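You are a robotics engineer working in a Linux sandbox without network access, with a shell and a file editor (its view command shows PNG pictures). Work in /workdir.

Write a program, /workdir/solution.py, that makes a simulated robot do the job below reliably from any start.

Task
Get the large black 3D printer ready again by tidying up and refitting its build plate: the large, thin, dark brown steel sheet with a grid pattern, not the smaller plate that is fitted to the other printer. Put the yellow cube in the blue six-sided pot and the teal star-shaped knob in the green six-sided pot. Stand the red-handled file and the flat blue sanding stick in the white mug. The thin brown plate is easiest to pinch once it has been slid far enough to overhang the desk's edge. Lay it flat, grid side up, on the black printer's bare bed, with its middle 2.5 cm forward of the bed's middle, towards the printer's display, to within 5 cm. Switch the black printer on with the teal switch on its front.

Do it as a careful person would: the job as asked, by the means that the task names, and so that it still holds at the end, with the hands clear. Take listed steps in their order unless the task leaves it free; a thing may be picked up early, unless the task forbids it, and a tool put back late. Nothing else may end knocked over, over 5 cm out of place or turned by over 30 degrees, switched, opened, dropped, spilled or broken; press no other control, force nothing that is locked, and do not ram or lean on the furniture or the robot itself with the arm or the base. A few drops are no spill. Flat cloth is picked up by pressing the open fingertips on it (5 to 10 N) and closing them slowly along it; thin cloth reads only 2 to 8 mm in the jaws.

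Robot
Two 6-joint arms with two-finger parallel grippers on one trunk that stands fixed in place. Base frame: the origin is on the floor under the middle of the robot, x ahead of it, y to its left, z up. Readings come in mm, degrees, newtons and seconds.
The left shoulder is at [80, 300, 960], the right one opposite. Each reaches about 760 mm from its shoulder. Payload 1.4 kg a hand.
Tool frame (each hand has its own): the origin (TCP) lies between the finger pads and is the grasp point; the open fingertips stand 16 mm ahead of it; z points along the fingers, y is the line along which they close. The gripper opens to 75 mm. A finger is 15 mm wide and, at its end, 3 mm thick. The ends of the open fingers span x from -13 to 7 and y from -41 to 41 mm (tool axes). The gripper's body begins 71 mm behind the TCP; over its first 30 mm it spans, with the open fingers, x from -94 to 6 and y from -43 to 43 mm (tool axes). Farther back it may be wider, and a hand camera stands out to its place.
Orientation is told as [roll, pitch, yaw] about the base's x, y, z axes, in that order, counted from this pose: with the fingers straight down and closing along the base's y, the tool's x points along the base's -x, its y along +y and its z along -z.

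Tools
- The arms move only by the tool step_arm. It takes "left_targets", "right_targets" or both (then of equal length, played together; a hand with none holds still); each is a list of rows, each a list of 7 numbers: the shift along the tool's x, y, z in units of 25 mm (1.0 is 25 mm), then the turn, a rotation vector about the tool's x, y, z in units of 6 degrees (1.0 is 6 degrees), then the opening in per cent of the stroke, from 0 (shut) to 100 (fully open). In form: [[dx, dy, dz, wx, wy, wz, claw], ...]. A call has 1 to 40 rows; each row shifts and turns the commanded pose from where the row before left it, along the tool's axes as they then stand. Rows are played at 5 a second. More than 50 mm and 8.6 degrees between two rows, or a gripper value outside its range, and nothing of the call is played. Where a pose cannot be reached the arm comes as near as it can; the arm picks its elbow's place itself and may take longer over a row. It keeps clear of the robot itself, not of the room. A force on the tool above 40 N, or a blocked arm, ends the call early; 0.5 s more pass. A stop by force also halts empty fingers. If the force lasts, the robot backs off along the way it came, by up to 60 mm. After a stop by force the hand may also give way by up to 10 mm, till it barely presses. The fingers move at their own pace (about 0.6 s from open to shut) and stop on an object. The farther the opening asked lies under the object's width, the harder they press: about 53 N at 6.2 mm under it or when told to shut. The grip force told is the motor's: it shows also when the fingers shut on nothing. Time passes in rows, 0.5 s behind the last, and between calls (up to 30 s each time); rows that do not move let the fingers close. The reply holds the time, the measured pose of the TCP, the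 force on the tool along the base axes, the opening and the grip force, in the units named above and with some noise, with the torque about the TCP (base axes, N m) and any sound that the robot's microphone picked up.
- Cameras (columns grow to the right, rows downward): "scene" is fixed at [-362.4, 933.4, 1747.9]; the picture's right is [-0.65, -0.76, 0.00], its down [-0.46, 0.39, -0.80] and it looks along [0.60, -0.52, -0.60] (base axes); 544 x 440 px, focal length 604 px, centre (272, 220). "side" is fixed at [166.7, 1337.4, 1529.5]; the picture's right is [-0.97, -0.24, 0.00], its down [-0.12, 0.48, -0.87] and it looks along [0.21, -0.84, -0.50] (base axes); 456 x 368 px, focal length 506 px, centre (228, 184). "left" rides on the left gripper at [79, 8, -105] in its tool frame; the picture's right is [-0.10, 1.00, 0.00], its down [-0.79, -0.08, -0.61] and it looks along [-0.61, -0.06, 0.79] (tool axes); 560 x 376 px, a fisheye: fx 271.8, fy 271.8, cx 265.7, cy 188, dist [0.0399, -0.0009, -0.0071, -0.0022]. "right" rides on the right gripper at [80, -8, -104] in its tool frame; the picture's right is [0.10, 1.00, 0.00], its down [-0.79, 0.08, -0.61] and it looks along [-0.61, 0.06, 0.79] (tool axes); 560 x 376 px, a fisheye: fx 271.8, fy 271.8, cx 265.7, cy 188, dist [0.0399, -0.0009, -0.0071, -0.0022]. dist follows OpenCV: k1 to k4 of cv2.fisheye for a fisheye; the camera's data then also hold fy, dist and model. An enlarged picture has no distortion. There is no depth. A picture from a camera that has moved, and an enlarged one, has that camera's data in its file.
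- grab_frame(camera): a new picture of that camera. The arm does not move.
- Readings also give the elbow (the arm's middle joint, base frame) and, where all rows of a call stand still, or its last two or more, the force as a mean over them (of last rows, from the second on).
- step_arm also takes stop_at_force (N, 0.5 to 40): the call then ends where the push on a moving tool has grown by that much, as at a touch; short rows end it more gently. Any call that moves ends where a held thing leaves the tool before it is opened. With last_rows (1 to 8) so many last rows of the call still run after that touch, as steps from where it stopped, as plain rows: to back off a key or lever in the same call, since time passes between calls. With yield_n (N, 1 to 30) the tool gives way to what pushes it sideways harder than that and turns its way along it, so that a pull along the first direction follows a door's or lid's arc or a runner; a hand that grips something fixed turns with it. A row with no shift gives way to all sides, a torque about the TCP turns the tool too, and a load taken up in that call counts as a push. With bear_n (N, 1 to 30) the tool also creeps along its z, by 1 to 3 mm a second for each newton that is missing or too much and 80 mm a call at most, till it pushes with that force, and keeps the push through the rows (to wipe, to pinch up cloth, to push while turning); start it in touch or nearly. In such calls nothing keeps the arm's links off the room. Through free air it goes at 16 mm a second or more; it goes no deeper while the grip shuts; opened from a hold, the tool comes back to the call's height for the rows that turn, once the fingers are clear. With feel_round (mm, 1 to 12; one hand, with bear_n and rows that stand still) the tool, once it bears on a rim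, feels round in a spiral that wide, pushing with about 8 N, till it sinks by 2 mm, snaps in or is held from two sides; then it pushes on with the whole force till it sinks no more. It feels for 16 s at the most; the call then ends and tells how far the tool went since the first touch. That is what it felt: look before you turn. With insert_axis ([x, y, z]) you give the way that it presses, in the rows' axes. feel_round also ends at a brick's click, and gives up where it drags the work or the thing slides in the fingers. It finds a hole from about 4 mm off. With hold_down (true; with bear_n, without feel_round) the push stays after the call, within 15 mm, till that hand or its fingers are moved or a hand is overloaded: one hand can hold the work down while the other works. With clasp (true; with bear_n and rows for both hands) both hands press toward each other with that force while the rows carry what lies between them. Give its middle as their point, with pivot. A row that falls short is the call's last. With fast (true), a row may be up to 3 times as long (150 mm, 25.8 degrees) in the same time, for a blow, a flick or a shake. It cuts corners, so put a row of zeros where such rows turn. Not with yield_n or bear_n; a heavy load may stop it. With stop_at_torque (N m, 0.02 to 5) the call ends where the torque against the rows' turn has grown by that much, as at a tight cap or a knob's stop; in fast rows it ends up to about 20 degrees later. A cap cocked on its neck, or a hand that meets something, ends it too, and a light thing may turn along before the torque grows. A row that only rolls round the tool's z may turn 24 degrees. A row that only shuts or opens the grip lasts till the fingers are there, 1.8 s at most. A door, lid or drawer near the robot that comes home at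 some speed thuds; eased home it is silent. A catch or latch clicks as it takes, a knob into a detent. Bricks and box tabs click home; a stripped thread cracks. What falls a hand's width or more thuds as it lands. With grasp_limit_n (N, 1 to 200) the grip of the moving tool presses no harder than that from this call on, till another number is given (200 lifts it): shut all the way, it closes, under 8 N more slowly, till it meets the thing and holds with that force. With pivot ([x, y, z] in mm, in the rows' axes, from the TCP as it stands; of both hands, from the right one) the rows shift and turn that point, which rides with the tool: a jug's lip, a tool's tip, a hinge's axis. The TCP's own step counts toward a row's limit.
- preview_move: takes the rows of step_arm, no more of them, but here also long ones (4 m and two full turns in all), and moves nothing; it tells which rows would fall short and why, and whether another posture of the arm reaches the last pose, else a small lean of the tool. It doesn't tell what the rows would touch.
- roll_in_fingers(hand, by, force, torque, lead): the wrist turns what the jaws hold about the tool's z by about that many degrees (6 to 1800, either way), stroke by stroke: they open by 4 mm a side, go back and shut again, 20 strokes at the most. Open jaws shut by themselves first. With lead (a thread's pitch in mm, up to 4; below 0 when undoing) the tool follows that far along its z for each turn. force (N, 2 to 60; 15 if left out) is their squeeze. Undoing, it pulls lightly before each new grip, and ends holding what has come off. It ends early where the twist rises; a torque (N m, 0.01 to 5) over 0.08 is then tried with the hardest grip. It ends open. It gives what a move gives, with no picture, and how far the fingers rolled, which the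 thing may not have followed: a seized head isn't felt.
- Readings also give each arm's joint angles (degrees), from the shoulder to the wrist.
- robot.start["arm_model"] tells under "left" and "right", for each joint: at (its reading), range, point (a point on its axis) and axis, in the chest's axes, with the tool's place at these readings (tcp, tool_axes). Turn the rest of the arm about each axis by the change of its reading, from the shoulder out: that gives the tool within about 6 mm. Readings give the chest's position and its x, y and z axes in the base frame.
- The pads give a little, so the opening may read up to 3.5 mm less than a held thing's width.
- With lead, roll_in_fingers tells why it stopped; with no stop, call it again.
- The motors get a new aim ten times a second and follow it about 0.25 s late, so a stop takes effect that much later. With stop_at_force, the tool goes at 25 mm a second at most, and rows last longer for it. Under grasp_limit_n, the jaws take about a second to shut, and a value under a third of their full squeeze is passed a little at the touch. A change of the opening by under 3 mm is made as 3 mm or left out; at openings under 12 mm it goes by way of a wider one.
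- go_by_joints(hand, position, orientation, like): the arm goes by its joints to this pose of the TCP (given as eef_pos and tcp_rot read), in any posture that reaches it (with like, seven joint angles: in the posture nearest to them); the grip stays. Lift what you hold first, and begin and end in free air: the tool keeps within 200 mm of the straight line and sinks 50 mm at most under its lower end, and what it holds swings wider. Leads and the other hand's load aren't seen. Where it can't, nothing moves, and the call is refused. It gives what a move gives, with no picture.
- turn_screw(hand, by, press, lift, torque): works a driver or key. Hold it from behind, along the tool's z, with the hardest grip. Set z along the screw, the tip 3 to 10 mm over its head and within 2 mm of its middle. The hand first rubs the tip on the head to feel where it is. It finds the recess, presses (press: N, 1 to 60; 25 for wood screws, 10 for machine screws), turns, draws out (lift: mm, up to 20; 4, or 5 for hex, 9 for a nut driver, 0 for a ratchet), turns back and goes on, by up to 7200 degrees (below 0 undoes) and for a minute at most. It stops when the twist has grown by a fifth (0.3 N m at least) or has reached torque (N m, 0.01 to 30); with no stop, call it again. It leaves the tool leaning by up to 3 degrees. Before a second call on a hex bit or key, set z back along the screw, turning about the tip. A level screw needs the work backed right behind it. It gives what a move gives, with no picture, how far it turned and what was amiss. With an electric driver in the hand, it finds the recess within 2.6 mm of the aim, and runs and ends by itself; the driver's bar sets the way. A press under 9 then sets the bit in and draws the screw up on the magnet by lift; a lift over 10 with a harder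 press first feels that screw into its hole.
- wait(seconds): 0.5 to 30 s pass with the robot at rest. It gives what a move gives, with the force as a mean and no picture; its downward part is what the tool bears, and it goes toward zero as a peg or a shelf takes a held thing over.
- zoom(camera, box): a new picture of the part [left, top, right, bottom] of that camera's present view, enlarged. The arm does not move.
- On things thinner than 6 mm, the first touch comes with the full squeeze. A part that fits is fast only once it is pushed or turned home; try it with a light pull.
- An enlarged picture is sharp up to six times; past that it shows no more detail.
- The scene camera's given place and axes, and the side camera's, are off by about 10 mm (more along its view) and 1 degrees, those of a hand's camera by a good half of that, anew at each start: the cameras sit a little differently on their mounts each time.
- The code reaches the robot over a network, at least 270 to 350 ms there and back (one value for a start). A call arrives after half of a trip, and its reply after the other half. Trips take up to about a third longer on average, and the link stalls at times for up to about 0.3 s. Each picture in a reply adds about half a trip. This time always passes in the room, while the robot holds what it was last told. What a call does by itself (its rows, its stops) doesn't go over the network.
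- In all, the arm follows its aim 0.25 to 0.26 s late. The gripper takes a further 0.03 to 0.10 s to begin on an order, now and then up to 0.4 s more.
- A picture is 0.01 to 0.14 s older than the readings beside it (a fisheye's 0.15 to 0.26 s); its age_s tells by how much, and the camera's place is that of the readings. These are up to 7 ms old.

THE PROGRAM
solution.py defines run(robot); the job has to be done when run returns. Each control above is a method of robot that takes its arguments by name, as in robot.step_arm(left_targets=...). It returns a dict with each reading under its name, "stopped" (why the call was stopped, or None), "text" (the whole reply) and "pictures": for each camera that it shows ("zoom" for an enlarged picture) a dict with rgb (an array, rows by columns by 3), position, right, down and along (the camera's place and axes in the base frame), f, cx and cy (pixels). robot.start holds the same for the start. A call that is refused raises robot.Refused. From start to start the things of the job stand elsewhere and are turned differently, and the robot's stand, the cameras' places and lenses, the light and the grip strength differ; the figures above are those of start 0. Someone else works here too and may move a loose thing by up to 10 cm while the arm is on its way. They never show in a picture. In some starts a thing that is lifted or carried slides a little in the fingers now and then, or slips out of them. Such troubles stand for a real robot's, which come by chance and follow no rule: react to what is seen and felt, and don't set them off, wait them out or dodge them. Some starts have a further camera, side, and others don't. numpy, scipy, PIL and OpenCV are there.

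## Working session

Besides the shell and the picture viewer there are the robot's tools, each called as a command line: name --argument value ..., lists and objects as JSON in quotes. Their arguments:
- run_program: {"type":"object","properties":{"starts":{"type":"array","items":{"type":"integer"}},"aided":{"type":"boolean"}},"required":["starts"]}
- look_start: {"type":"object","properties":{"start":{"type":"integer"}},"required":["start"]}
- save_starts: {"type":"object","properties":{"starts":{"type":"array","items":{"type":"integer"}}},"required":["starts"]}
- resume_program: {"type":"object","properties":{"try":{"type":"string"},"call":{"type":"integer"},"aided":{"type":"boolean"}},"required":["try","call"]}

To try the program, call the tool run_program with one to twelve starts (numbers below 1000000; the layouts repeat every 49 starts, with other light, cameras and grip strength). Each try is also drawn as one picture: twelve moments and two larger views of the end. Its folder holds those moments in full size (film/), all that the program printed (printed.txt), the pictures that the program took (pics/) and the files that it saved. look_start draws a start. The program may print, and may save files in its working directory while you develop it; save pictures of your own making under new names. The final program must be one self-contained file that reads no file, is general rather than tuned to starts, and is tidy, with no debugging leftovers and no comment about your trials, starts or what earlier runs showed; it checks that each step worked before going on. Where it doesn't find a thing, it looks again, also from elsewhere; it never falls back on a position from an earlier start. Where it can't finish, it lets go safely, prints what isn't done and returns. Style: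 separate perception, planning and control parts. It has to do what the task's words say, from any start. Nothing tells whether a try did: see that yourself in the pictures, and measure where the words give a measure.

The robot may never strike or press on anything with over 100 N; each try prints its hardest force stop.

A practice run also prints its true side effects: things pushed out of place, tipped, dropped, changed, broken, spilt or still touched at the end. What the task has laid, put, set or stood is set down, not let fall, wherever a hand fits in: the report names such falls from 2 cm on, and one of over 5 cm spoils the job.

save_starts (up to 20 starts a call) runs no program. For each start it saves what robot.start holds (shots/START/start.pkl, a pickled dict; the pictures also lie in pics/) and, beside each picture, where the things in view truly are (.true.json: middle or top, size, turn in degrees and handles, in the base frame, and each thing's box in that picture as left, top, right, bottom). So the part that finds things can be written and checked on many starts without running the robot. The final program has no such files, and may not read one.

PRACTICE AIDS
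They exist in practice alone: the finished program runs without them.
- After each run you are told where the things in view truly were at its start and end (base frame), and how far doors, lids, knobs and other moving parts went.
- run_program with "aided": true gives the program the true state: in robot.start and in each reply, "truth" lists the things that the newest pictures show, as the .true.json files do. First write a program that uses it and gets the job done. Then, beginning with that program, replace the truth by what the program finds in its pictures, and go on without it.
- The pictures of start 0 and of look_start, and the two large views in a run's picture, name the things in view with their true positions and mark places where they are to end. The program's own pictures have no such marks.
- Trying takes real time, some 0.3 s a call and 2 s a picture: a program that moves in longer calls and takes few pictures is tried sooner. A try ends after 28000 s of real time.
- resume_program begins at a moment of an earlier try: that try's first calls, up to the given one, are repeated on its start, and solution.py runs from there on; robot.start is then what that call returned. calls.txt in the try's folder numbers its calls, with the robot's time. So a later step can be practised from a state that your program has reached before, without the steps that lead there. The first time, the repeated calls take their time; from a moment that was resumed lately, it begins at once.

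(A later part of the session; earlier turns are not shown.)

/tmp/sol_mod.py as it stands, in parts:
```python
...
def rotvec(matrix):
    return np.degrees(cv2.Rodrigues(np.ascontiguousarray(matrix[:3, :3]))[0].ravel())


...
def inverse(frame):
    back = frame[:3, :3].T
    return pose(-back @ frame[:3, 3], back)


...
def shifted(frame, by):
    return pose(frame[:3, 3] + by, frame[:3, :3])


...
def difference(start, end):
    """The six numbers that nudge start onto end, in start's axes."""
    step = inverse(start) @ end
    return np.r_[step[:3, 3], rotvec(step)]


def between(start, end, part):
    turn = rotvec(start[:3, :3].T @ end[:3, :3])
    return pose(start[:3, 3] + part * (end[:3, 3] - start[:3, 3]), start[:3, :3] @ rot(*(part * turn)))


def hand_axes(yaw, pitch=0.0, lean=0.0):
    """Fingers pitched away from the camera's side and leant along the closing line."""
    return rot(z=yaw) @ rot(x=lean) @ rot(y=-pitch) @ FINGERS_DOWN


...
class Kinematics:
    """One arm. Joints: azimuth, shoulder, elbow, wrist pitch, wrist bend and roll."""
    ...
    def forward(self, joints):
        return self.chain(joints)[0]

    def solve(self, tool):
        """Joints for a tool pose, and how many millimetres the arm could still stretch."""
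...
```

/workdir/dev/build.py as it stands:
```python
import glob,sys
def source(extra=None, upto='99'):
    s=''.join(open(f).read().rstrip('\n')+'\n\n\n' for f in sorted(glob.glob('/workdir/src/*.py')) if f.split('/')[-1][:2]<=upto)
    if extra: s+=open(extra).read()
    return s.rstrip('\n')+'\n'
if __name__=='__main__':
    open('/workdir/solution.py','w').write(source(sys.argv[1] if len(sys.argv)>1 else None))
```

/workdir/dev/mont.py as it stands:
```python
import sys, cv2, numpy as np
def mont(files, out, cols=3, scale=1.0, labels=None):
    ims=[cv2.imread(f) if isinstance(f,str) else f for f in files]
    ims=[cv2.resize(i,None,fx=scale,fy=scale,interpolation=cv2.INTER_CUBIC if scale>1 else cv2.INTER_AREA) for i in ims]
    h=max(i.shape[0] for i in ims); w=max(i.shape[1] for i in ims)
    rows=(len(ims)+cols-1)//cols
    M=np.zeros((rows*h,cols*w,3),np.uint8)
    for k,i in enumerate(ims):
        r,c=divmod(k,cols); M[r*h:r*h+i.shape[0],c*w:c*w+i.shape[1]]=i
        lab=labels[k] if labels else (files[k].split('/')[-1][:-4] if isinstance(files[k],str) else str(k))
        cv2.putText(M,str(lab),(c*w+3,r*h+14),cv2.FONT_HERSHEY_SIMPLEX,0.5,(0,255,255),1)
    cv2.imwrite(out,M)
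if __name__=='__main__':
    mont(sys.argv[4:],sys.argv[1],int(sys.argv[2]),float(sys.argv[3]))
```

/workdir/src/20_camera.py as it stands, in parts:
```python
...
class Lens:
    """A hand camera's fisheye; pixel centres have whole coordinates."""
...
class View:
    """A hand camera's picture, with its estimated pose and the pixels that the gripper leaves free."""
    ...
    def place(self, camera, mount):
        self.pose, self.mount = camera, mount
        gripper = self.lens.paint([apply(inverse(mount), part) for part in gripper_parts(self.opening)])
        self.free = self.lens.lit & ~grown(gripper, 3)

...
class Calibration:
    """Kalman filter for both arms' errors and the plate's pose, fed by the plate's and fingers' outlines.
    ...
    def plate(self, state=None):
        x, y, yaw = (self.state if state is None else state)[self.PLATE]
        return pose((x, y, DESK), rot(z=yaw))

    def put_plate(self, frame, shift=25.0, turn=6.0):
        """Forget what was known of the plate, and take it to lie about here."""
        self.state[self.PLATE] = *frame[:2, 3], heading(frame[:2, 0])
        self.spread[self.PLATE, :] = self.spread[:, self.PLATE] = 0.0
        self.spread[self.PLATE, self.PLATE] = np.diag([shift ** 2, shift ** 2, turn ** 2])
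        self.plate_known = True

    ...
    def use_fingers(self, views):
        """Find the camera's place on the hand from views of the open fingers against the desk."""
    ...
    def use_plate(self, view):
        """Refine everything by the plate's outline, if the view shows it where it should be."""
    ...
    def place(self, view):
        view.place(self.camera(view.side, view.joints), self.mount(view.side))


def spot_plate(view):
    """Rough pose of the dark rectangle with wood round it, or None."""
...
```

View /workdir/v/m.png

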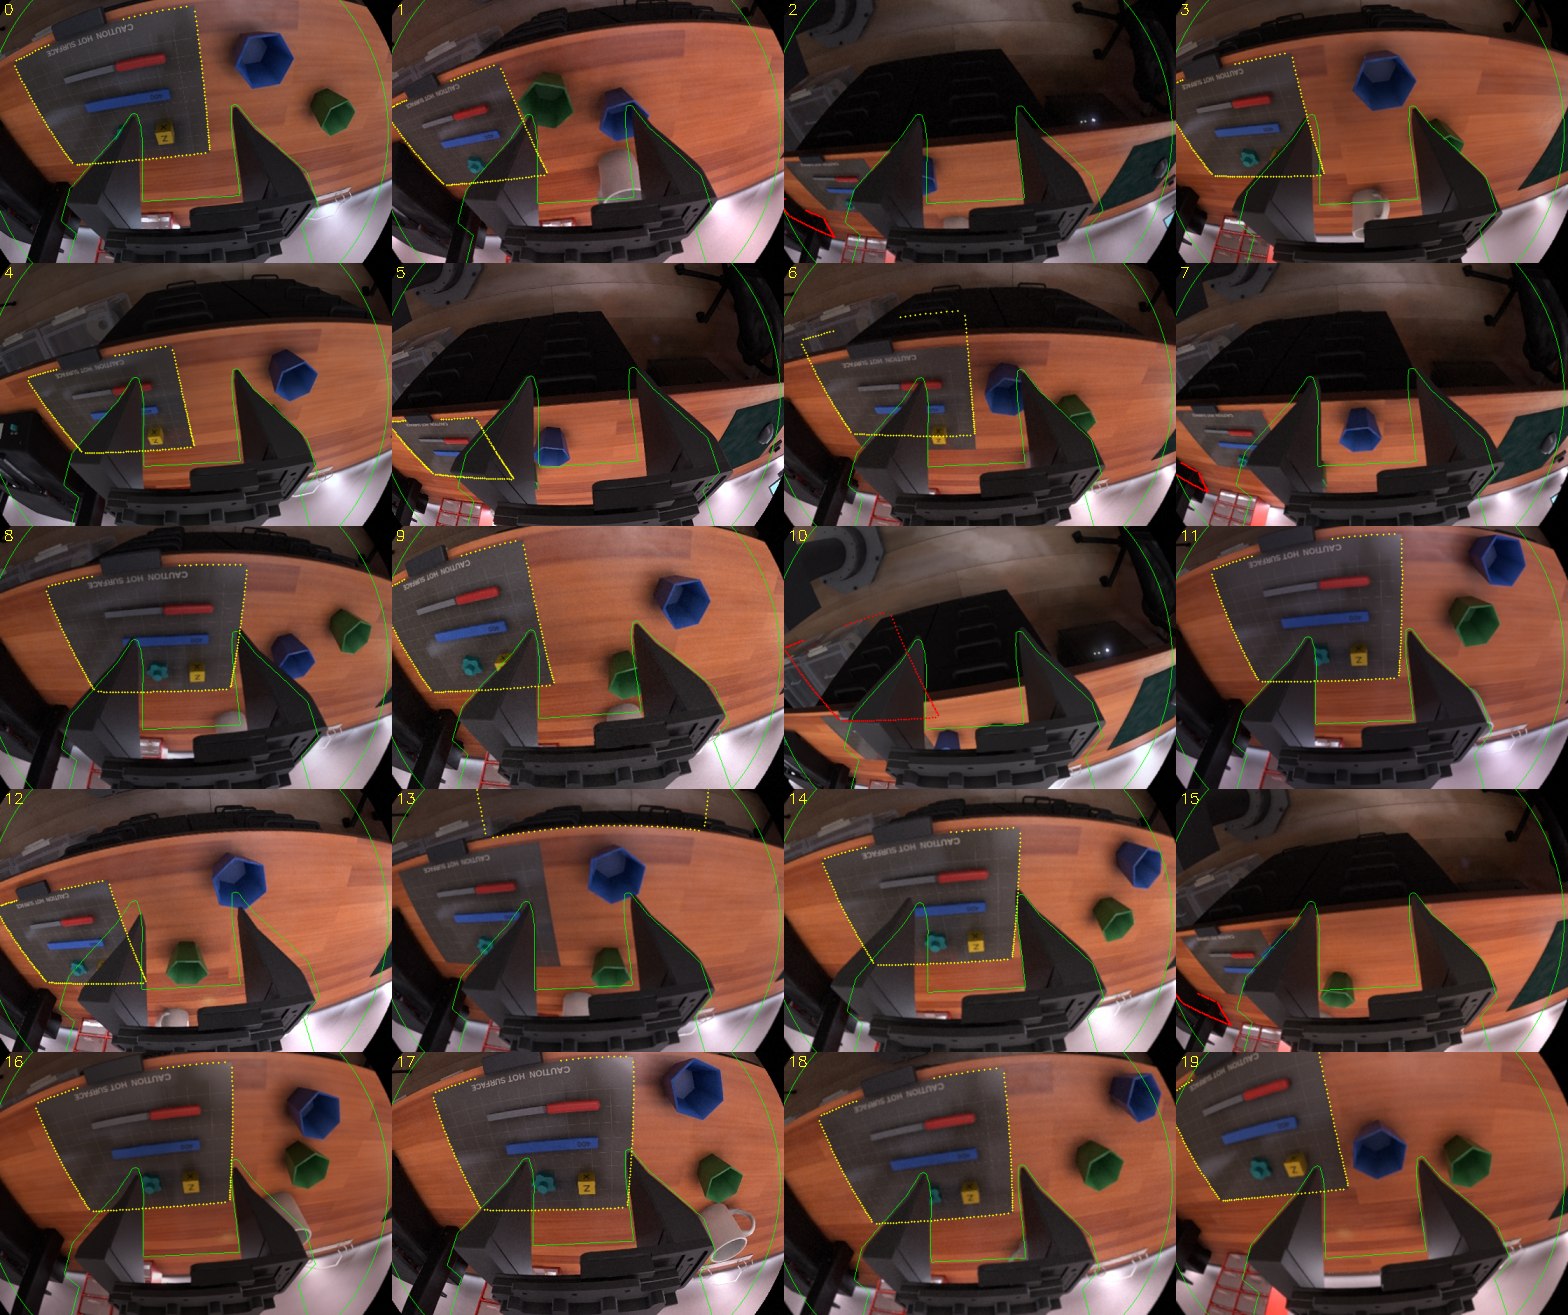

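```bash
cd /workdir && cat > src/50_control.py <<'E'
# ======================================================================================
# Control
# ======================================================================================


class Trouble(Exception):
    """A step did not go as planned."""


def read_pose(reply, side):
    roll, pitch, yaw = reply[side + "_tcp_rot"]
    return pose(reply[side + "_eef_pos"], rot(z=yaw) @ rot(y=pitch) @ rot(x=roll) @ FINGERS_DOWN)


def camera_pose(picture):
    left, _, right = np.linalg.svd(np.array([picture["right"], picture["down"], picture["along"]]).T)
    return pose(picture["position"], left @ right)


def gap(start, end):
    """Distance between two poses, with a degree counted as five millimetres."""
    step = difference(start, end)
    return max(np.linalg.norm(step[:3]), 5 * np.linalg.norm(step[3:]))


class Arm:
    """Drives one arm along joint paths, making up for the play that friction leaves in its joints."""

    PLAY = np.array([0.17, 0.5, 0.48, 0.29, 0.33, 0.29])

    def __init__(self, robot, side, calibration):
        self.robot, self.side, self.calibration = robot, side, calibration
        self.kinematics = calibration.kinematics[side]
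        self.lens = Lens(robot.start["pictures"][side])
        self._take(robot.start)
        self.aim, self.way, self.opening = self.reading, np.zeros(6), FULL_OPENING

    def _take(self, reply):
        self.reply = reply
        self.reading = read_pose(reply, self.side)
        self.joints = self.kinematics.solve(self.reading)[0]
        self.width = reply[self.side + "_grip_width"]

    @property
    def pose(self):
        return self.calibration.tool(self.side, self.joints)

    @property
    def offset(self):
        """How far the command lies beyond the joints, play aside: the mark of a load or a touch."""
        return self.kinematics.solve(self.aim)[0] - self.joints - self.PLAY * self.way

    def _send(self, aims, **options):
        rows = []
        for aim in aims:
            start, parts = self.aim, max(1, math.ceil(gap(self.aim, aim) / 42))
            for part in range(1, parts + 1):
                goal = between(start, aim, part / parts)
                step = difference(self.aim, goal)
                rows.append([*(step[:3] / 25).tolist(), *(step[3:] / 6).tolist(), 100 * self.opening / FULL_OPENING])
                self.aim = goal
        for first in range(0, len(rows), 40):
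            reply = self.robot.step_arm(**{self.side + "_targets": rows[first:first + 40]}, **options)
            self._take(reply)
            if reply["stopped"]:
                self.aim, self.way = self.reading, np.zeros(6)
                raise Trouble(f"the {self.side} arm was stopped: {reply['stopped']}")

    def follow(self, path, speed=180.0, offset=0.0, **options):
        """Go through joint waypoints, easing in and out; the speed is in millimetres a second."""
        path = np.array([self.joints, *path])
        poses = [self.kinematics.forward(joints) for joints in path]
        marks = np.cumsum([0.0] + [gap(a, b) + 1e-6 for a, b in zip(poses, poses[1:])])
        for count in itertools.count(2):
            ramp = np.arange(count) + 0.6
            shares = np.minimum(1.0, np.minimum(ramp / 2.5, ramp[::-1] / 3))
            if marks[-1] / shares.sum() <= speed / 5:
                break
        aims, last = [], self.joints
        for mark in marks[-1] * np.cumsum(shares) / shares.sum():
            joints = np.array([np.interp(mark, marks, column) for column in path.T])
            moved = np.abs(joints - last) > 0.06
            self.way, last = np.where(moved, np.sign(joints - last), self.way), np.where(moved, joints, last)
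            aims.append(self.kinematics.forward(joints + offset + self.PLAY * self.way))
        self._send(aims, **options)

    def settle(self, joints, within=1.5, tries=2):
        for _ in range(tries):
            if gap(self.reading, self.kinematics.forward(joints)) <= within:
                break
            self.follow([joints], offset=self.offset)

    def grip(self, opening, **options):
        self.opening = float(np.clip(opening, 0.0, FULL_OPENING))
        self._send([self.aim], **options)

    def look(self):
        picture = self.robot.grab_frame(camera=self.side)["pictures"][self.side]
        tool = camera_pose(picture) @ inverse(self.calibration.mounts[self.side])
        view = View(self.side, self.lens, picture["rgb"], self.kinematics.solve(tool)[0], self.width)
        self.calibration.place(view)
        return view


E
cat > dev/e4.py <<'E'
import pickle
np.set_printoptions(precision=2,suppress=True,linewidth=200)
def run(robot):
    st=robot.start
    kin={h:Kinematics((60,y,st['chest position'][2])) for h,y in (('left',300),('right',-300))}
    cal=Calibration(kin,{h:inverse(read_pose(st,h))@camera_pose(st['pictures'][h]) for h in kin})
    L,R=Arm(robot,'left',cal),Arm(robot,'right',cal)
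    log=[]
    grab=robot.grab_frame
    last={}
    def look(a):
        r=robot.grab_frame(camera=a.side);p=r['pictures'][a.side];last['t']={t['name']:t for t in r.get('truth',[])}
        tool=camera_pose(p)@inverse(cal.mounts[a.side])
        v=View(a.side,a.lens,p['rgb'],a.kinematics.solve(tool)[0],a.width);cal.place(v);log.append((a.side,p,a.width,r.get('truth')));return v
    def jgo(a,T,**k):
        q,m=cal.joints(a.side,T);a.follow(np.linspace(a.joints,q,12)[1:],**k)
        print('j',a.side,'m%.0f'%m,'err',a.joints-q,(a.pose-T)[:3,3])
        return q
    def lgo(a,T,speed=80,**k):
        S=a.pose;path=[cal.joints(a.side,between(S,T,u))[0] for u in np.linspace(0,1,10)[1:]]
        a.follow(path,speed,**k);print('l',a.side,'err',a.joints-path[-1],(a.pose-T)[:3,3],'F',a.reply[a.side+'_force'],'w',a.width);return path[-1]
    def tr(a):
        robot_t=robot.grab_frame(camera='side').get('truth',[]);look(a)
        t=last['t'].get('build plate') or [t for t in robot_t if t['name']=='build plate'][0]
        print('   PLATE',t['centre'],t['yaw'],t['tilt'],t['foot_top_z'],'est tool',a.pose[:3,3],rotvec(a.pose[:3,:3]@hand_axes(-90).T),'F',a.reply[a.side+'_force'],a.reply[a.side+'_moment'],a.width,'off',a.offset)
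    L.opening=0
    lgo(L,shifted(L.pose,(0,0,70)),180)
    jgo(L,pose((350,170,1010),hand_axes(-10,0)));v=look(L)
    pc=np.array(last['t']['build plate']['centre'])+[12.5,0,0]
    p=spot_plate(v);print('spot',None if p is None else p[:2,3]-pc[:2])
    cal.put_plate(pose(pc));print(cal.use_plate(v))
    L.opening=75
    jgo(L,pose((430,470,1000),hand_axes(15,10)));v1=look(L)
    jgo(L,pose((400,560,930),hand_axes(50,-10)));v2=look(L)
    jgo(L,pose((400,380,920),hand_axes(70,-15)));v3=look(L)
    print('fingers',cal.use_fingers([v1,v2,v3]),cal.state[6:12])
    for u in (v1,v2,v3): cal.place(u);print(cal.use_plate(u))
    L.opening=0
    for T in (pose((pc[0]-30,pc[1]+60,920),hand_axes(75,-15)),pose((pc[0]-60,pc[1],900),hand_axes(-10,15)),pose((pc[0]-100,pc[1]-30,900),hand_axes(-90,0))):
        jgo(L,T);print(cal.use_plate(look(L)),cal.state[:20],cal.state[40:]-[pc[0],pc[1],0])
    tab=cal.plate()@pose((TAB_X,0,0))
    G=lambda z,dx=0,dy=0,lean=0: tab@pose((dx,dy,z),hand_axes(-90,0,lean))
    L.opening=50
    q=jgo(L,G(60));L.settle(q);print(cal.use_plate(look(L)));tab=cal.plate()@pose((TAB_X,0,0))
    q=lgo(L,G(17),50);L.settle(q);tr(L)
    L.grip(0);tr(L)
    lgo(L,G(17,-40,0),50);tr(L)
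    lgo(L,G(80,-40,0),50);tr(L)
    q=cal.joints('left',G(80,-40,0))[0];L.settle(q);tr(L)
    off=L.offset
    lgo(L,G(160,-40,0),80,offset=off);tr(L)
    lgo(L,G(160,-40,60),120,offset=off);tr(L)
    robot.wait(seconds=8);tr(L)
    lgo(L,G(30,-10,0),80,offset=off);tr(L)
    lgo(L,G(17,-10,0),40);tr(L)
    L.grip(50);tr(L)
    lgo(L,G(100,-10,0),80)
    pickle.dump((st['arm_model'],log),open('log.pkl','wb'))
    L.opening=0
    T=pose((tab[0,3]+60,pc[1]+135,800),hand_axes(0,10));jgo(L,shifted(T,(0,0,60)));lgo(L,T)
    a0=L.aim
    try: lgo(L,shifted(T,(0,0,-90)),50,stop_at_force=10)
    except Trouble as e: print(e); print(L.reply['text'])
    print('aim0',a0[:3,3],'read',L.reading[:3,3])
    L._send([L.aim]*3);print('still',L.reading[:3,3],L.reply['left_force'])
    L._send([shifted(L.aim,(0,0,20*k)) for k in (1,2,3)]);print('up60',L.reading[:3,3],L.aim[:3,3],'off',L.offset)
    L.follow([cal.joints('left',shifted(T,(30,30,100)))[0]]);print('off',L.offset)
E
python3 dev/build.py dev/e4.py && python3 -c "import ast;ast.parse(open('solution.py').read())"
```

```text
(no output)
```

run_program --starts '[0,3,5,44]' --aided true

```text
start 0: the program crashed; ended at 36 s after 20 calls; force stops 0; side effects: none; picture: runs/007_start0/film.png
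truly, at the start (base frame, mm): test cube middle [505.0, 253.0, 754.0], turned -90.0 degrees; printed plant pot middle [388.0, 392.0, 768.0], turned -175.0 degrees; printed star knob middle [505.0, 183.0, 753.0], turned -90.0 degrees; printed plant pot middle [485.0, 533.0, 768.0], turned -100.0 degrees; hand file middle [385.0, 198.0, 747.0], turned -90.0 degrees; mug middle [690.0, 475.0, 787.0], turned -96.0 degrees; sanding stick middle [440.0, 203.0, 745.0], turned -90.0 degrees; build plate middle [438.0, 173.0, 746.0], turned -90.0 degrees; portal printer bed compartment top [678.0, -290.0, 885.0], turned -90.0 degrees; portal printer power switch middle [405.0, -158.0, 794.0], slid to 0.0 (shut 0.0, open 14.0); portal printer print button middle [411.0, -345.0, 796.0], slid to -0.0 (shut 0.0, open 3.0); portal printer heat button middle [411.0, -385.0, 796.0], slid to -0.0 (shut 0.0, open 3.0); portal printer level button middle [411.0, -425.0, 796.0], slid to -0.0 (shut 0.0, open 3.0); portal printer bed middle [690.0, -290.0, 875.0], slid to -70.0 (shut -70.0, open 90.0); middle desk unit top drawer middle [528.0, 232.0, 627.0], slid to 0.0 (shut 0.0, open 400.0); filament spool middle [475.0, -668.0, 858.0], turned -172.0 degrees
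truly, at the end (base frame, mm): test cube middle [505.0, 253.0, 754.0], turned -90.0 degrees; printed plant pot middle [388.0, 392.0, 768.0], turned -175.0 degrees; printed star knob middle [505.0, 183.0, 753.0], turned -90.0 degrees; printed plant pot middle [485.0, 533.0, 768.0], turned -100.0 degrees; hand file middle [385.0, 198.0, 747.0], turned -90.0 degrees; mug middle [690.0, 475.0, 787.0], turned -96.0 degrees; sanding stick middle [440.0, 203.0, 745.0], turned -90.0 degrees; build plate middle [438.0, 173.0, 746.0], turned -90.0 degrees; portal printer bed compartment top [678.0, -290.0, 885.0], turned -90.0 degrees; portal printer power switch middle [405.0, -158.0, 794.0], slid to 0.0 (shut 0.0, open 14.0); portal printer print button middle [411.0, -345.0, 796.0], slid to -0.0 (shut 0.0, open 3.0); portal printer heat button middle [411.0, -385.0, 796.0], slid to -0.0 (shut 0.0, open 3.0); portal printer level button middle [411.0, -425.0, 796.0], slid to -0.0 (shut 0.0, open 3.0); portal printer bed middle [690.0, -290.0, 875.0], slid to -70.0 (shut -70.0, open 90.0); filament spool middle [475.0, -668.0, 858.0], turned -172.0 degrees; portal printer gantry middle [618.0, -307.0, 1195.0], slid to 250.0 (shut 0.0, open 250.0)
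truly, parts that move: portal printer power switch slides from 0 (shut) to 14 (open) mm: 0 at the start, 0 to 0 on the way, 0 at the end; portal printer print button slides from 0 (shut) to 3 (open) mm: -0 at the start, -0 to -0 on the way, -0 at the end; portal printer heat button slides from 0 (shut) to 3 (open) mm: -0 at the start, -0 to -0 on the way, -0 at the end; portal printer level button slides from 0 (shut) to 3 (open) mm: -0 at the start, -0 to -0 on the way, -0 at the end; portal printer bed slides from -70 (shut) to 90 (open) mm: -70 at the start, -70 to -70 on the way, -70 at the end; middle desk unit top drawer slides from 0 (shut) to 400 (open) mm: 0 at the start, 0 to 0 on the way, 0 at the end; portal printer gantry slides from 0 (shut) to 250 (open) mm: 250 at the start, 250 to 250 on the way, 250 at the end; middle desk unit fourth drawer slides from 0 (shut) to 400 (open) mm: 0 at the start, 0 to 0 on the way, 0 at the end
l left err [-0.04  0.32  0.01  0.17  0.    0.06] [-0.81 -0.21 -1.61] F [0.1, 1.0, -1.7] w 0.0
j left m2 err [-0.05  0.22 -0.04  0.12 -0.28 -0.05] [-0.61 -0.97 -0.86]
spot [-15.5   7. ]
True
j left m6 err [-0.18 -0.13 -0.11 -0.03  0.13  0.04] [ 0.75 -0.61  1.41]
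j left m-22 err [-11.6  -27.69  34.05 -21.94   0.2   15.33] [ 27.05 -69.35  57.29]
j left m8 err [ -9.7  -20.19  18.36 -11.35   5.11  17.04] [-35.08 -43.81  29.2 ]
fingers True [ 0.36 -0.25 -0.29  0.17  0.34  0.6 ]
True
True
True
j left m17 err [-13.55 -25.33  28.32 -13.27   9.69  12.99] [-100.92  -36.52    2.37]
True [ 0.   -0.23 -0.56 -0.96 -0.62  1.86  0.38 -0.2  -0.2   0.1   0.34  0.61  0.05  0.05  0.29 -0.33  0.08 -1.11  0.22 -0.74] [ 5.73 -1.31 -0.13]
j left m41 err [-21.83 -26.72  34.16 -16.13  12.12   9.23] [-115.37  -15.52  -14.81]
True [ 0.   -0.29 -0.42 -1.12 -0.58  1.75  0.26 -0.2  -0.27  0.1   0.35  0.61  0.06  0.05  0.29 -0.34  0.07 -0.73  0.16 -0.73] [ 5.96 -1.29 -0.02]
j left m26 err [-18.89 -42.78  53.15 -36.15  20.77 -51.78] [-119.89   29.47  -31.58]
True [-0.   -0.29 -0.39 -1.15 -0.57  1.75  0.24 -0.2  -0.29  0.11  0.35  0.61  0.06  0.06  0.3  -0.34  0.08 -0.65  0.16 -0.73] [ 5.93 -1.31 -0.02]
j left m51 err [-27.39 -44.05  33.81 -15.05  28.19 -64.6 ] [-101.31   -6.61   56.24]
True
Traceback (most recent call last):
  File "solution.py", line 623, in run
    q=lgo(L,G(17),50);L.settle(q);tr(L)
  File "solution.py", line 599, in lgo
    a.follow(path,speed,**k);print('l',a.side,'err',a.joints-path[-1],(a.pose-T)[:3,3],'F',a.reply[a.side+'_force'],'w',a.width);return path[-1]
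    ~~~~~~~~^^^^^^^^^^^^^^^^
  File "solution.py", line 559, in follow
    self._send(aims, **options)
    ~~~~~~~~~~^^^^^^^^^^^^^^^^^
  File "solution.py", line 541, in _send
    raise Trouble(f"the {self.side} arm was stopped: {reply['stopped']}")
<run_path>.Trouble: the left arm was stopped: stopped in row 9 (left hand): the arm was blocked (forearm on the robot's body); the commanded pose is now the measured one

start 3: the program crashed; ended at 28 s after 17 calls; force stops 1, the hardest at 45 N; side effects: none; picture: runs/007_start3/film.png
truly, at the start (base frame, mm): test cube middle [555.0, 149.0, 754.0], turned -90.0 degrees; printed plant pot middle [408.0, 331.0, 768.0], turned -54.0 degrees; printed star knob middle [555.0, 79.0, 753.0], turned -90.0 degrees; printed plant pot middle [525.0, 426.0, 768.0], turned -151.0 degrees; hand file middle [435.0, 94.0, 747.0], turned -90.0 degrees; mug middle [705.0, 314.0, 787.0], turned 152.0 degrees; sanding stick middle [490.0, 99.0, 745.0], turned -90.0 degrees; build plate middle [488.0, 69.0, 746.0], turned -90.0 degrees; portal printer bed compartment top [728.0, -490.0, 885.0], turned -90.0 degrees; portal printer power switch middle [455.0, -358.0, 794.0], slid to 0.0 (shut 0.0, open 14.0); portal printer print button middle [461.0, -545.0, 796.0], slid to -0.0 (shut 0.0, open 3.0); portal printer heat button middle [461.0, -585.0, 796.0], slid to -0.0 (shut 0.0, open 3.0); left desk unit top drawer middle [578.0, 400.0, 627.0], slid to 0.0 (shut 0.0, open 400.0); portal printer level button middle [461.0, -625.0, 796.0], slid to -0.0 (shut 0.0, open 3.0); portal printer bed middle [740.0, -490.0, 875.0], slid to -70.0 (shut -70.0, open 90.0); middle desk unit top drawer middle [578.0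, 32.0, 627.0], slid to 0.0 (shut 0.0, open 400.0)
truly, at the end (base frame, mm): test cube middle [555.0, 149.0, 754.0], turned -90.0 degrees; printed plant pot middle [408.0, 331.0, 768.0], turned -54.0 degrees; printed star knob middle [555.0, 79.0, 753.0], turned -90.0 degrees; printed plant pot middle [525.0, 426.0, 768.0], turned -151.0 degrees; hand file middle [435.0, 94.0, 747.0], turned -90.0 degrees; mug middle [705.0, 314.0, 787.0], turned 152.0 degrees; sanding stick middle [490.0, 99.0, 745.0], turned -90.0 degrees; build plate middle [488.0, 69.0, 746.0], turned -90.0 degrees; portal printer bed compartment top [728.0, -490.0, 885.0], turned -90.0 degrees; portal printer power switch middle [455.0, -358.0, 794.0], slid to 0.0 (shut 0.0, open 14.0); portal printer print button middle [461.0, -545.0, 796.0], slid to -0.0 (shut 0.0, open 3.0); portal printer heat button middle [461.0, -585.0, 796.0], slid to -0.0 (shut 0.0, open 3.0); portal printer level button middle [461.0, -625.0, 796.0], slid to -0.0 (shut 0.0, open 3.0); portal printer bed middle [740.0, -490.0, 875.0], slid to -70.0 (shut -70.0, open 90.0); middle desk unit top drawer middle [578.0, 32.0, 627.0], slid to 0.0 (shut 0.0, open 400.0)
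truly, parts that move: portal printer power switch slides from 0 (shut) to 14 (open) mm: 0 at the start, 0 to 0 on the way, 0 at the end; portal printer print button slides from 0 (shut) to 3 (open) mm: -0 at the start, -0 to -0 on the way, -0 at the end; portal printer heat button slides from 0 (shut) to 3 (open) mm: -0 at the start, -0 to -0 on the way, -0 at the end; left desk unit top drawer slides from 0 (shut) to 400 (open) mm: 0 at the start, 0 to 0 on the way, 0 at the end; portal printer level button slides from 0 (shut) to 3 (open) mm: -0 at the start, -0 to -0 on the way, -0 at the end; portal printer bed slides from -70 (shut) to 90 (open) mm: -70 at the start, -70 to -70 on the way, -70 at the end; middle desk unit top drawer slides from 0 (shut) to 400 (open) mm: 0 at the start, 0 to 0 on the way, 0 at the end
l left err [-0.03  0.07  0.18 -0.05 -0.1  -0.03] [-0.62 -0.5  -1.01] F [-0.5, -0.7, -2.3] w 0.0
j left m2 err [ 0.12 -0.    0.08 -0.42  0.06  0.12] [ 1.67  0.33 -0.59]
spot [-35.5  -9. ]
True
j left m4 err [-0.28  0.5  -0.56 -0.22  0.04  0.09] [ 3.56 -0.38 -1.  ]
j left m-23 err [-12.68 -28.47  35.08 -23.32   0.01  16.24] [ 30.88 -76.03  56.75]
j left m7 err [-10.61 -21.89  19.48 -12.67   5.45  18.12] [-35.16 -47.12  31.9 ]
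fingers True [ 1.53 -1.    8.71  0.06  0.06  0.12]
True
True
True
j left m13 err [-21.43 -30.56  43.76 -21.82  13.77   8.12] [-158.87  -47.99  -13.41]
True [-0.01 -0.98  0.17 -1.51  2.48 -2.61  1.62 -1.03  8.79 -0.04  0.03  0.11  0.06  0.06  0.28 -0.33 -0.3  -1.11  0.09 -0.6 ] [5.79 5.27 0.31]
j left m31 err [-25.69 -47.83  69.02 -18.48   8.54 -52.48] [-257.64   39.98  -41.46]
True [-0.01 -0.86  0.2  -1.66  2.5  -2.69  1.62 -1.04  8.77 -0.04  0.01  0.11  0.07  0.06  0.29 -0.37 -0.31  0.04  0.09 -0.6 ] [6.46 5.34 0.4 ]
j left m12 err [ -15.46  -55.82   82.02  -37.29   14.11 -121.89] [-219.01   69.96  -41.69]
True [-0.01 -0.82  0.22 -1.71  2.51 -2.72  1.63 -1.04  8.77 -0.04 -0.    0.11  0.07  0.06  0.29 -0.38 -0.31  0.42  0.09 -0.59] [6.65 5.35 0.42]
j left m39 err [ -17.05  -51.19   50.55  -11.69   15.23 -125.6 ] [-184.43   27.59   59.2 ]
Traceback (most recent call last):
  File "solution.py", line 622, in run
    q=jgo(L,G(60));L.settle(q);print(cal.use_plate(look(L)));tab=cal.plate()@pose((TAB_X,0,0))
                   ~~~~~~~~^^^
  File "solution.py", line 565, in settle
    self.follow([joints], offset=self.offset)
    ~~~~~~~~~~~^^^^^^^^^^^^^^^^^^^^^^^^^^^^^^
  File "solution.py", line 559, in follow
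    self._send(aims, **options)
    ~~~~~~~~~~^^^^^^^^^^^^^^^^^
  File "solution.py", line 541, in _send
    raise Trouble(f"the {self.side} arm was stopped: {reply['stopped']}")
<run_path>.Trouble: the left arm was stopped: stopped in row 10 (left hand): the force on the tool passed its limit at 45 N (the readings are from after the stop) (hand on the robot's body); the commanded pose is now the measured one

start 5: the program crashed; ended at 30 s after 16 calls; force stops 0; side effects: none; picture: runs/007_start5/film.png
truly, at the start (base frame, mm): test cube middle [555.0, 351.0, 754.0], turned -90.0 degrees; printed plant pot middle [436.0, 563.0, 768.0], turned 44.0 degrees; printed star knob middle [555.0, 281.0, 753.0], turned -90.0 degrees; printed plant pot middle [551.0, 481.0, 768.0], turned -156.0 degrees; hand file middle [435.0, 296.0, 747.0], turned -90.0 degrees; mug middle [711.0, 385.0, 787.0], turned 41.0 degrees; sanding stick middle [490.0, 301.0, 745.0], turned -90.0 degrees; build plate middle [488.0, 271.0, 746.0], turned -90.0 degrees; portal printer bed compartment top [728.0, -290.0, 885.0], turned -90.0 degrees; portal printer power switch middle [455.0, -158.0, 794.0], slid to 0.0 (shut 0.0, open 14.0); portal printer print button middle [461.0, -345.0, 796.0], slid to -0.0 (shut 0.0, open 3.0); portal printer heat button middle [461.0, -385.0, 796.0], slid to -0.0 (shut 0.0, open 3.0); portal printer level button middle [461.0, -425.0, 796.0], slid to -0.0 (shut 0.0, open 3.0); portal printer bed middle [740.0, -290.0, 875.0], slid to -70.0 (shut -70.0, open 90.0); desk light power switch middle [371.0, 893.0, 694.0], slid to 14.0 (shut 0.0, open 14.0); filament spool middle [525.0, -668.0, 858.0], turned -172.0 degrees
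truly, at the end (base frame, mm): test cube middle [555.0, 351.0, 754.0], turned -90.0 degrees; printed plant pot middle [436.0, 563.0, 768.0], turned 44.0 degrees; printed star knob middle [555.0, 281.0, 753.0], turned -90.0 degrees; printed plant pot middle [551.0, 481.0, 768.0], turned -156.0 degrees; hand file middle [435.0, 296.0, 747.0], turned -90.0 degrees; mug middle [711.0, 385.0, 787.0], turned 41.0 degrees; sanding stick middle [490.0, 301.0, 745.0], turned -90.0 degrees; build plate middle [488.0, 271.0, 746.0], turned -90.0 degrees; portal printer bed compartment top [728.0, -290.0, 885.0], turned -90.0 degrees; portal printer power switch middle [455.0, -158.0, 794.0], slid to 0.0 (shut 0.0, open 14.0); portal printer print button middle [461.0, -345.0, 796.0], slid to -0.0 (shut 0.0, open 3.0); portal printer heat button middle [461.0, -385.0, 796.0], slid to -0.0 (shut 0.0, open 3.0); portal printer level button middle [461.0, -425.0, 796.0], slid to -0.0 (shut 0.0, open 3.0); portal printer bed middle [740.0, -290.0, 875.0], slid to -70.0 (shut -70.0, open 90.0); filament spool middle [525.0, -668.0, 858.0], turned -172.0 degrees; spool stand front roller middle [471.0, -676.0, 762.0], turned to 0.4 degrees (shut 0.0, open 360.0)
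truly, parts that move: portal printer power switch slides from 0 (shut) to 14 (open) mm: 0 at the start, 0 to 0 on the way, 0 at the end; portal printer print button slides from 0 (shut) to 3 (open) mm: -0 at the start, -0 to -0 on the way, -0 at the end; portal printer heat button slides from 0 (shut) to 3 (open) mm: -0 at the start, -0 to -0 on the way, -0 at the end; portal printer level button slides from 0 (shut) to 3 (open) mm: -0 at the start, -0 to -0 on the way, -0 at the end; portal printer bed slides from -70 (shut) to 90 (open) mm: -70 at the start, -70 to -70 on the way, -70 at the end; desk light power switch slides from 0 (shut) to 14 (open) mm: 14 at the start, 14 to 14 on the way, 14 at the end; spool stand front roller turns from 0 (shut) to 360 (open) degrees: 0.4 at the start, 0.4 to 0.4 on the way, 0.4 at the end; middle desk unit top drawer slides from 0 (shut) to 400 (open) mm: 0 at the start, 0 to 0 on the way, 0 at the end
l left err [-0.11 -0.07  0.42 -0.21  0.03 -0.21] [-0.01 -1.2  -1.3 ] F [-0.4, -0.8, -3.3] w 0.0
j left m2 err [ 0.07 -0.11 -0.19  0.19 -0.3   0.18] [-0.39 -0.18  1.45]
spot [  34.5 -521. ]
True
j left m3 err [ 0.07 -0.17  0.39 -0.58 -0.19 -0.11] [ 1.16  0.39 -0.4 ]
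j left m-24 err [-12.68 -30.01  36.75 -24.1   -0.18  16.91] [ 27.75 -77.57  60.25]
j left m6 err [-10.53 -23.49  20.56 -12.88   5.24  18.48] [-39.12 -47.89  35.76]
fingers True [-2.49  1.71 12.75  0.21 -0.12 -0.4 ]
True
True
True
j left m3 err [-14.32 -28.45  31.66 -17.39   7.8   14.65] [-69.71 -74.86  35.89]
True [-0.01 -1.19 -0.97 -1.66  1.03 -1.67 -2.56  1.7  12.84  0.13 -0.11 -0.4   0.05  0.04  0.23 -0.57 -0.08 -4.26  0.19 -0.08] [9.85 1.36 0.02]
j left m38 err [-17.01 -28.87  32.97 -17.69   7.85  15.7 ] [-85.11 -49.98  14.77]
True [-0.01 -1.41 -0.32 -2.33  1.13 -1.95 -2.73  1.71 12.69  0.12 -0.14 -0.4   0.06  0.06  0.31 -0.58 -0.09 -1.42  0.07  0.04] [10.15  1.53  0.28]
j left m24 err [-21.36 -28.96  36.89 -18.64  14.82   8.6 ] [-92.99 -28.34   1.25]
True [-0.01 -1.39 -0.35 -2.3   1.04 -1.86 -2.83  1.75 12.76  0.09 -0.08 -0.39  0.06  0.06  0.32 -0.6  -0.08 -1.46  0.1   0.07] [10.37  1.34  0.23]
Traceback (most recent call last):
  File "solution.py", line 622, in run
    q=jgo(L,G(60));L.settle(q);print(cal.use_plate(look(L)));tab=cal.plate()@pose((TAB_X,0,0))
  File "solution.py", line 594, in jgo
    q,m=cal.joints(a.side,T);a.follow(np.linspace(a.joints,q,12)[1:],**k)
                             ~~~~~~~~^^^^^^^^^^^^^^^^^^^^^^^^^^^^^^^^^^^^
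  File "solution.py", line 559, in follow
    self._send(aims, **options)
    ~~~~~~~~~~^^^^^^^^^^^^^^^^^
  File "solution.py", line 541, in _send
    raise Trouble(f"the {self.side} arm was stopped: {reply['stopped']}")
<run_path>.Trouble: the left arm was stopped: stopped in row 5 (left hand): the arm was blocked (arm near the robot's body); the commanded pose is now the measured one

start 44: the program ran to its end; ended at 130 s after 65 calls; force stops 0; side effects: none; picture: runs/007_start44/film.png
truly, at the start (base frame, mm): test cube middle [638.0, 210.0, 754.0], turned -90.0 degrees; printed plant pot middle [589.0, 387.0, 768.0], turned 56.0 degrees; printed star knob middle [638.0, 140.0, 753.0], turned -90.0 degrees; printed plant pot middle [710.0, 441.0, 768.0], turned 92.0 degrees; hand file middle [518.0, 155.0, 747.0], turned -90.0 degrees; mug middle [849.0, 283.0, 787.0], turned 16.0 degrees; sanding stick middle [573.0, 160.0, 745.0], turned -90.0 degrees; build plate middle [571.0, 130.0, 746.0], turned -90.0 degrees; portal printer bed compartment top [778.0, -290.0, 885.0], turned -90.0 degrees; portal printer power switch middle [505.0, -158.0, 794.0], slid to 0.0 (shut 0.0, open 14.0); portal printer print button middle [511.0, -345.0, 796.0], slid to -0.0 (shut 0.0, open 3.0); portal printer heat button middle [511.0, -385.0, 796.0], slid to -0.0 (shut 0.0, open 3.0); middle desk unit top drawer middle [628.0, 232.0, 627.0], slid to 0.0 (shut 0.0, open 400.0); portal printer bed middle [790.0, -290.0, 875.0], slid to -70.0 (shut -70.0, open 90.0); filament spool middle [575.0, -668.0, 858.0], turned -172.0 degrees; spool stand front roller middle [521.0, -676.0, 762.0], turned to 0.4 degrees (shut 0.0, open 360.0)
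truly, at the end (base frame, mm): test cube middle [637.0, 202.0, 754.0], turned -85.0 degrees; printed plant pot middle [589.0, 387.0, 768.0], turned 56.0 degrees; printed star knob middle [642.0, 133.0, 753.0], turned -85.0 degrees; printed plant pot middle [710.0, 441.0, 768.0], turned 92.0 degrees; hand file middle [522.0, 139.0, 747.0], turned -86.0 degrees; mug middle [849.0, 283.0, 787.0], turned 16.0 degrees; sanding stick middle [576.0, 148.0, 745.0], turned -86.0 degrees; build plate middle [575.0, 118.0, 746.0], turned -86.0 degrees; portal printer bed compartment top [778.0, -290.0, 885.0], turned -90.0 degrees; portal printer power switch middle [505.0, -158.0, 794.0], slid to 0.0 (shut 0.0, open 14.0); portal printer print button middle [511.0, -345.0, 796.0], slid to -0.0 (shut 0.0, open 3.0); portal printer heat button middle [511.0, -385.0, 796.0], slid to -0.0 (shut 0.0, open 3.0); portal printer level button middle [511.0, -425.0, 796.0], slid to -0.0 (shut 0.0, open 3.0); middle desk unit top drawer middle [628.0, 232.0, 627.0], slid to 0.0 (shut 0.0, open 400.0); shaft coupler middle [917.0, 186.0, 949.0], turned -90.0 degrees; portal printer bed middle [790.0, -290.0, 875.0], slid to -70.0 (shut -70.0, open 90.0)
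truly, parts that move: portal printer power switch slides from 0 (shut) to 14 (open) mm: 0 at the start, 0 to 0 on the way, 0 at the end; portal printer print button slides from 0 (shut) to 3 (open) mm: -0 at the start, -0 to -0 on the way, -0 at the end; portal printer heat button slides from 0 (shut) to 3 (open) mm: -0 at the start, -0 to -0 on the way, -0 at the end; middle desk unit top drawer slides from 0 (shut) to 400 (open) mm: 0 at the start, 0 to 0 on the way, 0 at the end; portal printer bed slides from -70 (shut) to 90 (open) mm: -70 at the start, -70 to -70 on the way, -70 at the end; spool stand front roller turns from 0 (shut) to 360 (open) degrees: 0.4 at the start, 0.4 to 0.4 on the way, 0.4 at the end; portal printer level button slides from 0 (shut) to 3 (open) mm: -0 at the start, -0 to -0 on the way, -0 at the end; portal printer gantry slides from 0 (shut) to 250 (open) mm: 250 at the start, 250 to 250 on the way, 250 at the end
 F [4.6, -2.9, -0.9] [0.0, 0.06, 0.04] 0.0 off [ 12.4   70.2  -65.06  67.69  18.16  53.24]
l left err [  9.03   7.13  -1.62  23.26 -15.98   3.44] [-93.31  55.22 -13.53] F [-3.4, 0.8, 1.2] w 0.0
   PLATE [575.0, 118.0, 746.0] -86.0 0 [740.0, 752.0] est tool [362.56 186.86 756.47] [-3.91 32.19  9.59] F [-3.4, 0.8, 1.2] [-0.02, 0.07, 0.07] 0.0 off [ -3.56  55.78 -40.4   50.55   8.89  43.06]
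l left err [-20.26 -28.8   14.45  -6.79  58.41 -44.02] [-29.65 -21.36 226.58] F [-3.0, 7.5, -1.4] w 0.0
   PLATE [575.0, 118.0, 746.0] -86.0 0 [740.0, 752.0] est tool [426.23 110.28 983.58] [ 11.92 -60.59  32.49] F [-3.0, 7.5, -1.4] [-0.07, 0.08, -0.07] 0.0 off [ 20.26  28.8  -14.45   6.79 -58.41  44.02]
   PLATE [575.0, 118.0, 746.0] -86.0 0 [740.0, 752.0] est tool [426.53 110.59 983.8 ] [ 11.93 -60.6   32.49] F [-2.2, 3.7, -2.5] [-0.04, 0.02, -0.03] 50.5 off [ 20.2   28.84 -14.47   6.86 -58.4   43.91]
l left err [-30.71  -6.73   2.63  20.06  75.98 -91.86] [-78.48 -57.32 159.08] F [0.1, 3.4, -0.1] w 50.5
j left m22 err [-54.78 -10.01  14.86  21.6   75.34 -28.05] [-148.14 -192.57  136.25]
l left err [-55.78 -13.33   9.42  31.07  77.38 -30.39] [-150.84 -196.56  190.48] F [2.5, 4.3, 0.5] w 0.0
the left arm was stopped: stopped in row 3 (left hand): the force on the tool changed by as much as was asked; the commanded pose now lies on the row's line, as far along as the tool got
time: 122.7
left_eef_pos: [369.4, 87.6, 982.0]
left_tcp_rot: [78.6, -7.7, -53.2]
left_force: [1.2, 2.8, -0.9]
left_moment: [-0.01, 0.01, 0.01]
left_grip_width: 0.0
left_grasp_force: 44.6
left_joint angles: [59.3, 38.4, 0.0, 83.3, 79.9, 167.8, 29.9]
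left_elbow: [154.0, 142.0, 1167.0]
right_eef_pos: [399.0, -300.9, 884.6]
right_tcp_rot: [0.3, -0.5, -0.1]
right_force: [-0.1, -0.4, 0.3]
right_moment: [-0.01, 0.01, 0.06]
right_grip_width: 74.9
right_grasp_force: 0.1
right_joint angles: [-0.3, 26.8, 0.0, 93.2, 59.6, 89.7, -0.2]
right_elbow: [199.2, -300.9, 1195.9]
left joints allow a turn about the tool's z of: [150.0, -90.0]
chest position: [0.3, 0.1, 959.9]
chest axes: [[1.0, 0.0, 0.0], [0.0, 1.0, 0.0], [0.0, 0.0, 1.0]]
stopped in row 3 (left hand): the force on the tool changed by as much as was asked; the commanded pose now lies on the row's line, as far along as the tool got
aim0 [506.01 264.67 794.38] read [369.4  87.6 982. ]
still [369.5  87.6 982. ] [-0.4, 3.9, -0.6]
up60 [ 377.4   77.  1027.9] [ 369.4   87.6 1042. ] off [-0.17  0.26 -1.71  9.65  0.09 -3.63]
off [ 0.49 -2.17  2.1  -2.15 -0.67  0.12]
```

```bash
cd /workdir && python3 dev/mont.py v/m.png 3 1.0 shots/19/pics/000_scene.png shots/19/pics/000_side.png shots/3/pics/000_scene.png shots/0/pics/000_side.png shots/10/pics/000_scene.png shots/10/pics/000_side.png shots/25/pics/000_scene.png shots/25/pics/000_side.png shots/10/pics/000_left.png; ls shots/19/pics
```

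```text
000_left.json
000_left.png
000_left.true.json
000_right.json
000_right.png
000_right.true.json
000_scene.json
000_scene.png
000_scene.true.json
000_side.json
000_side.png
000_side.true.json
```

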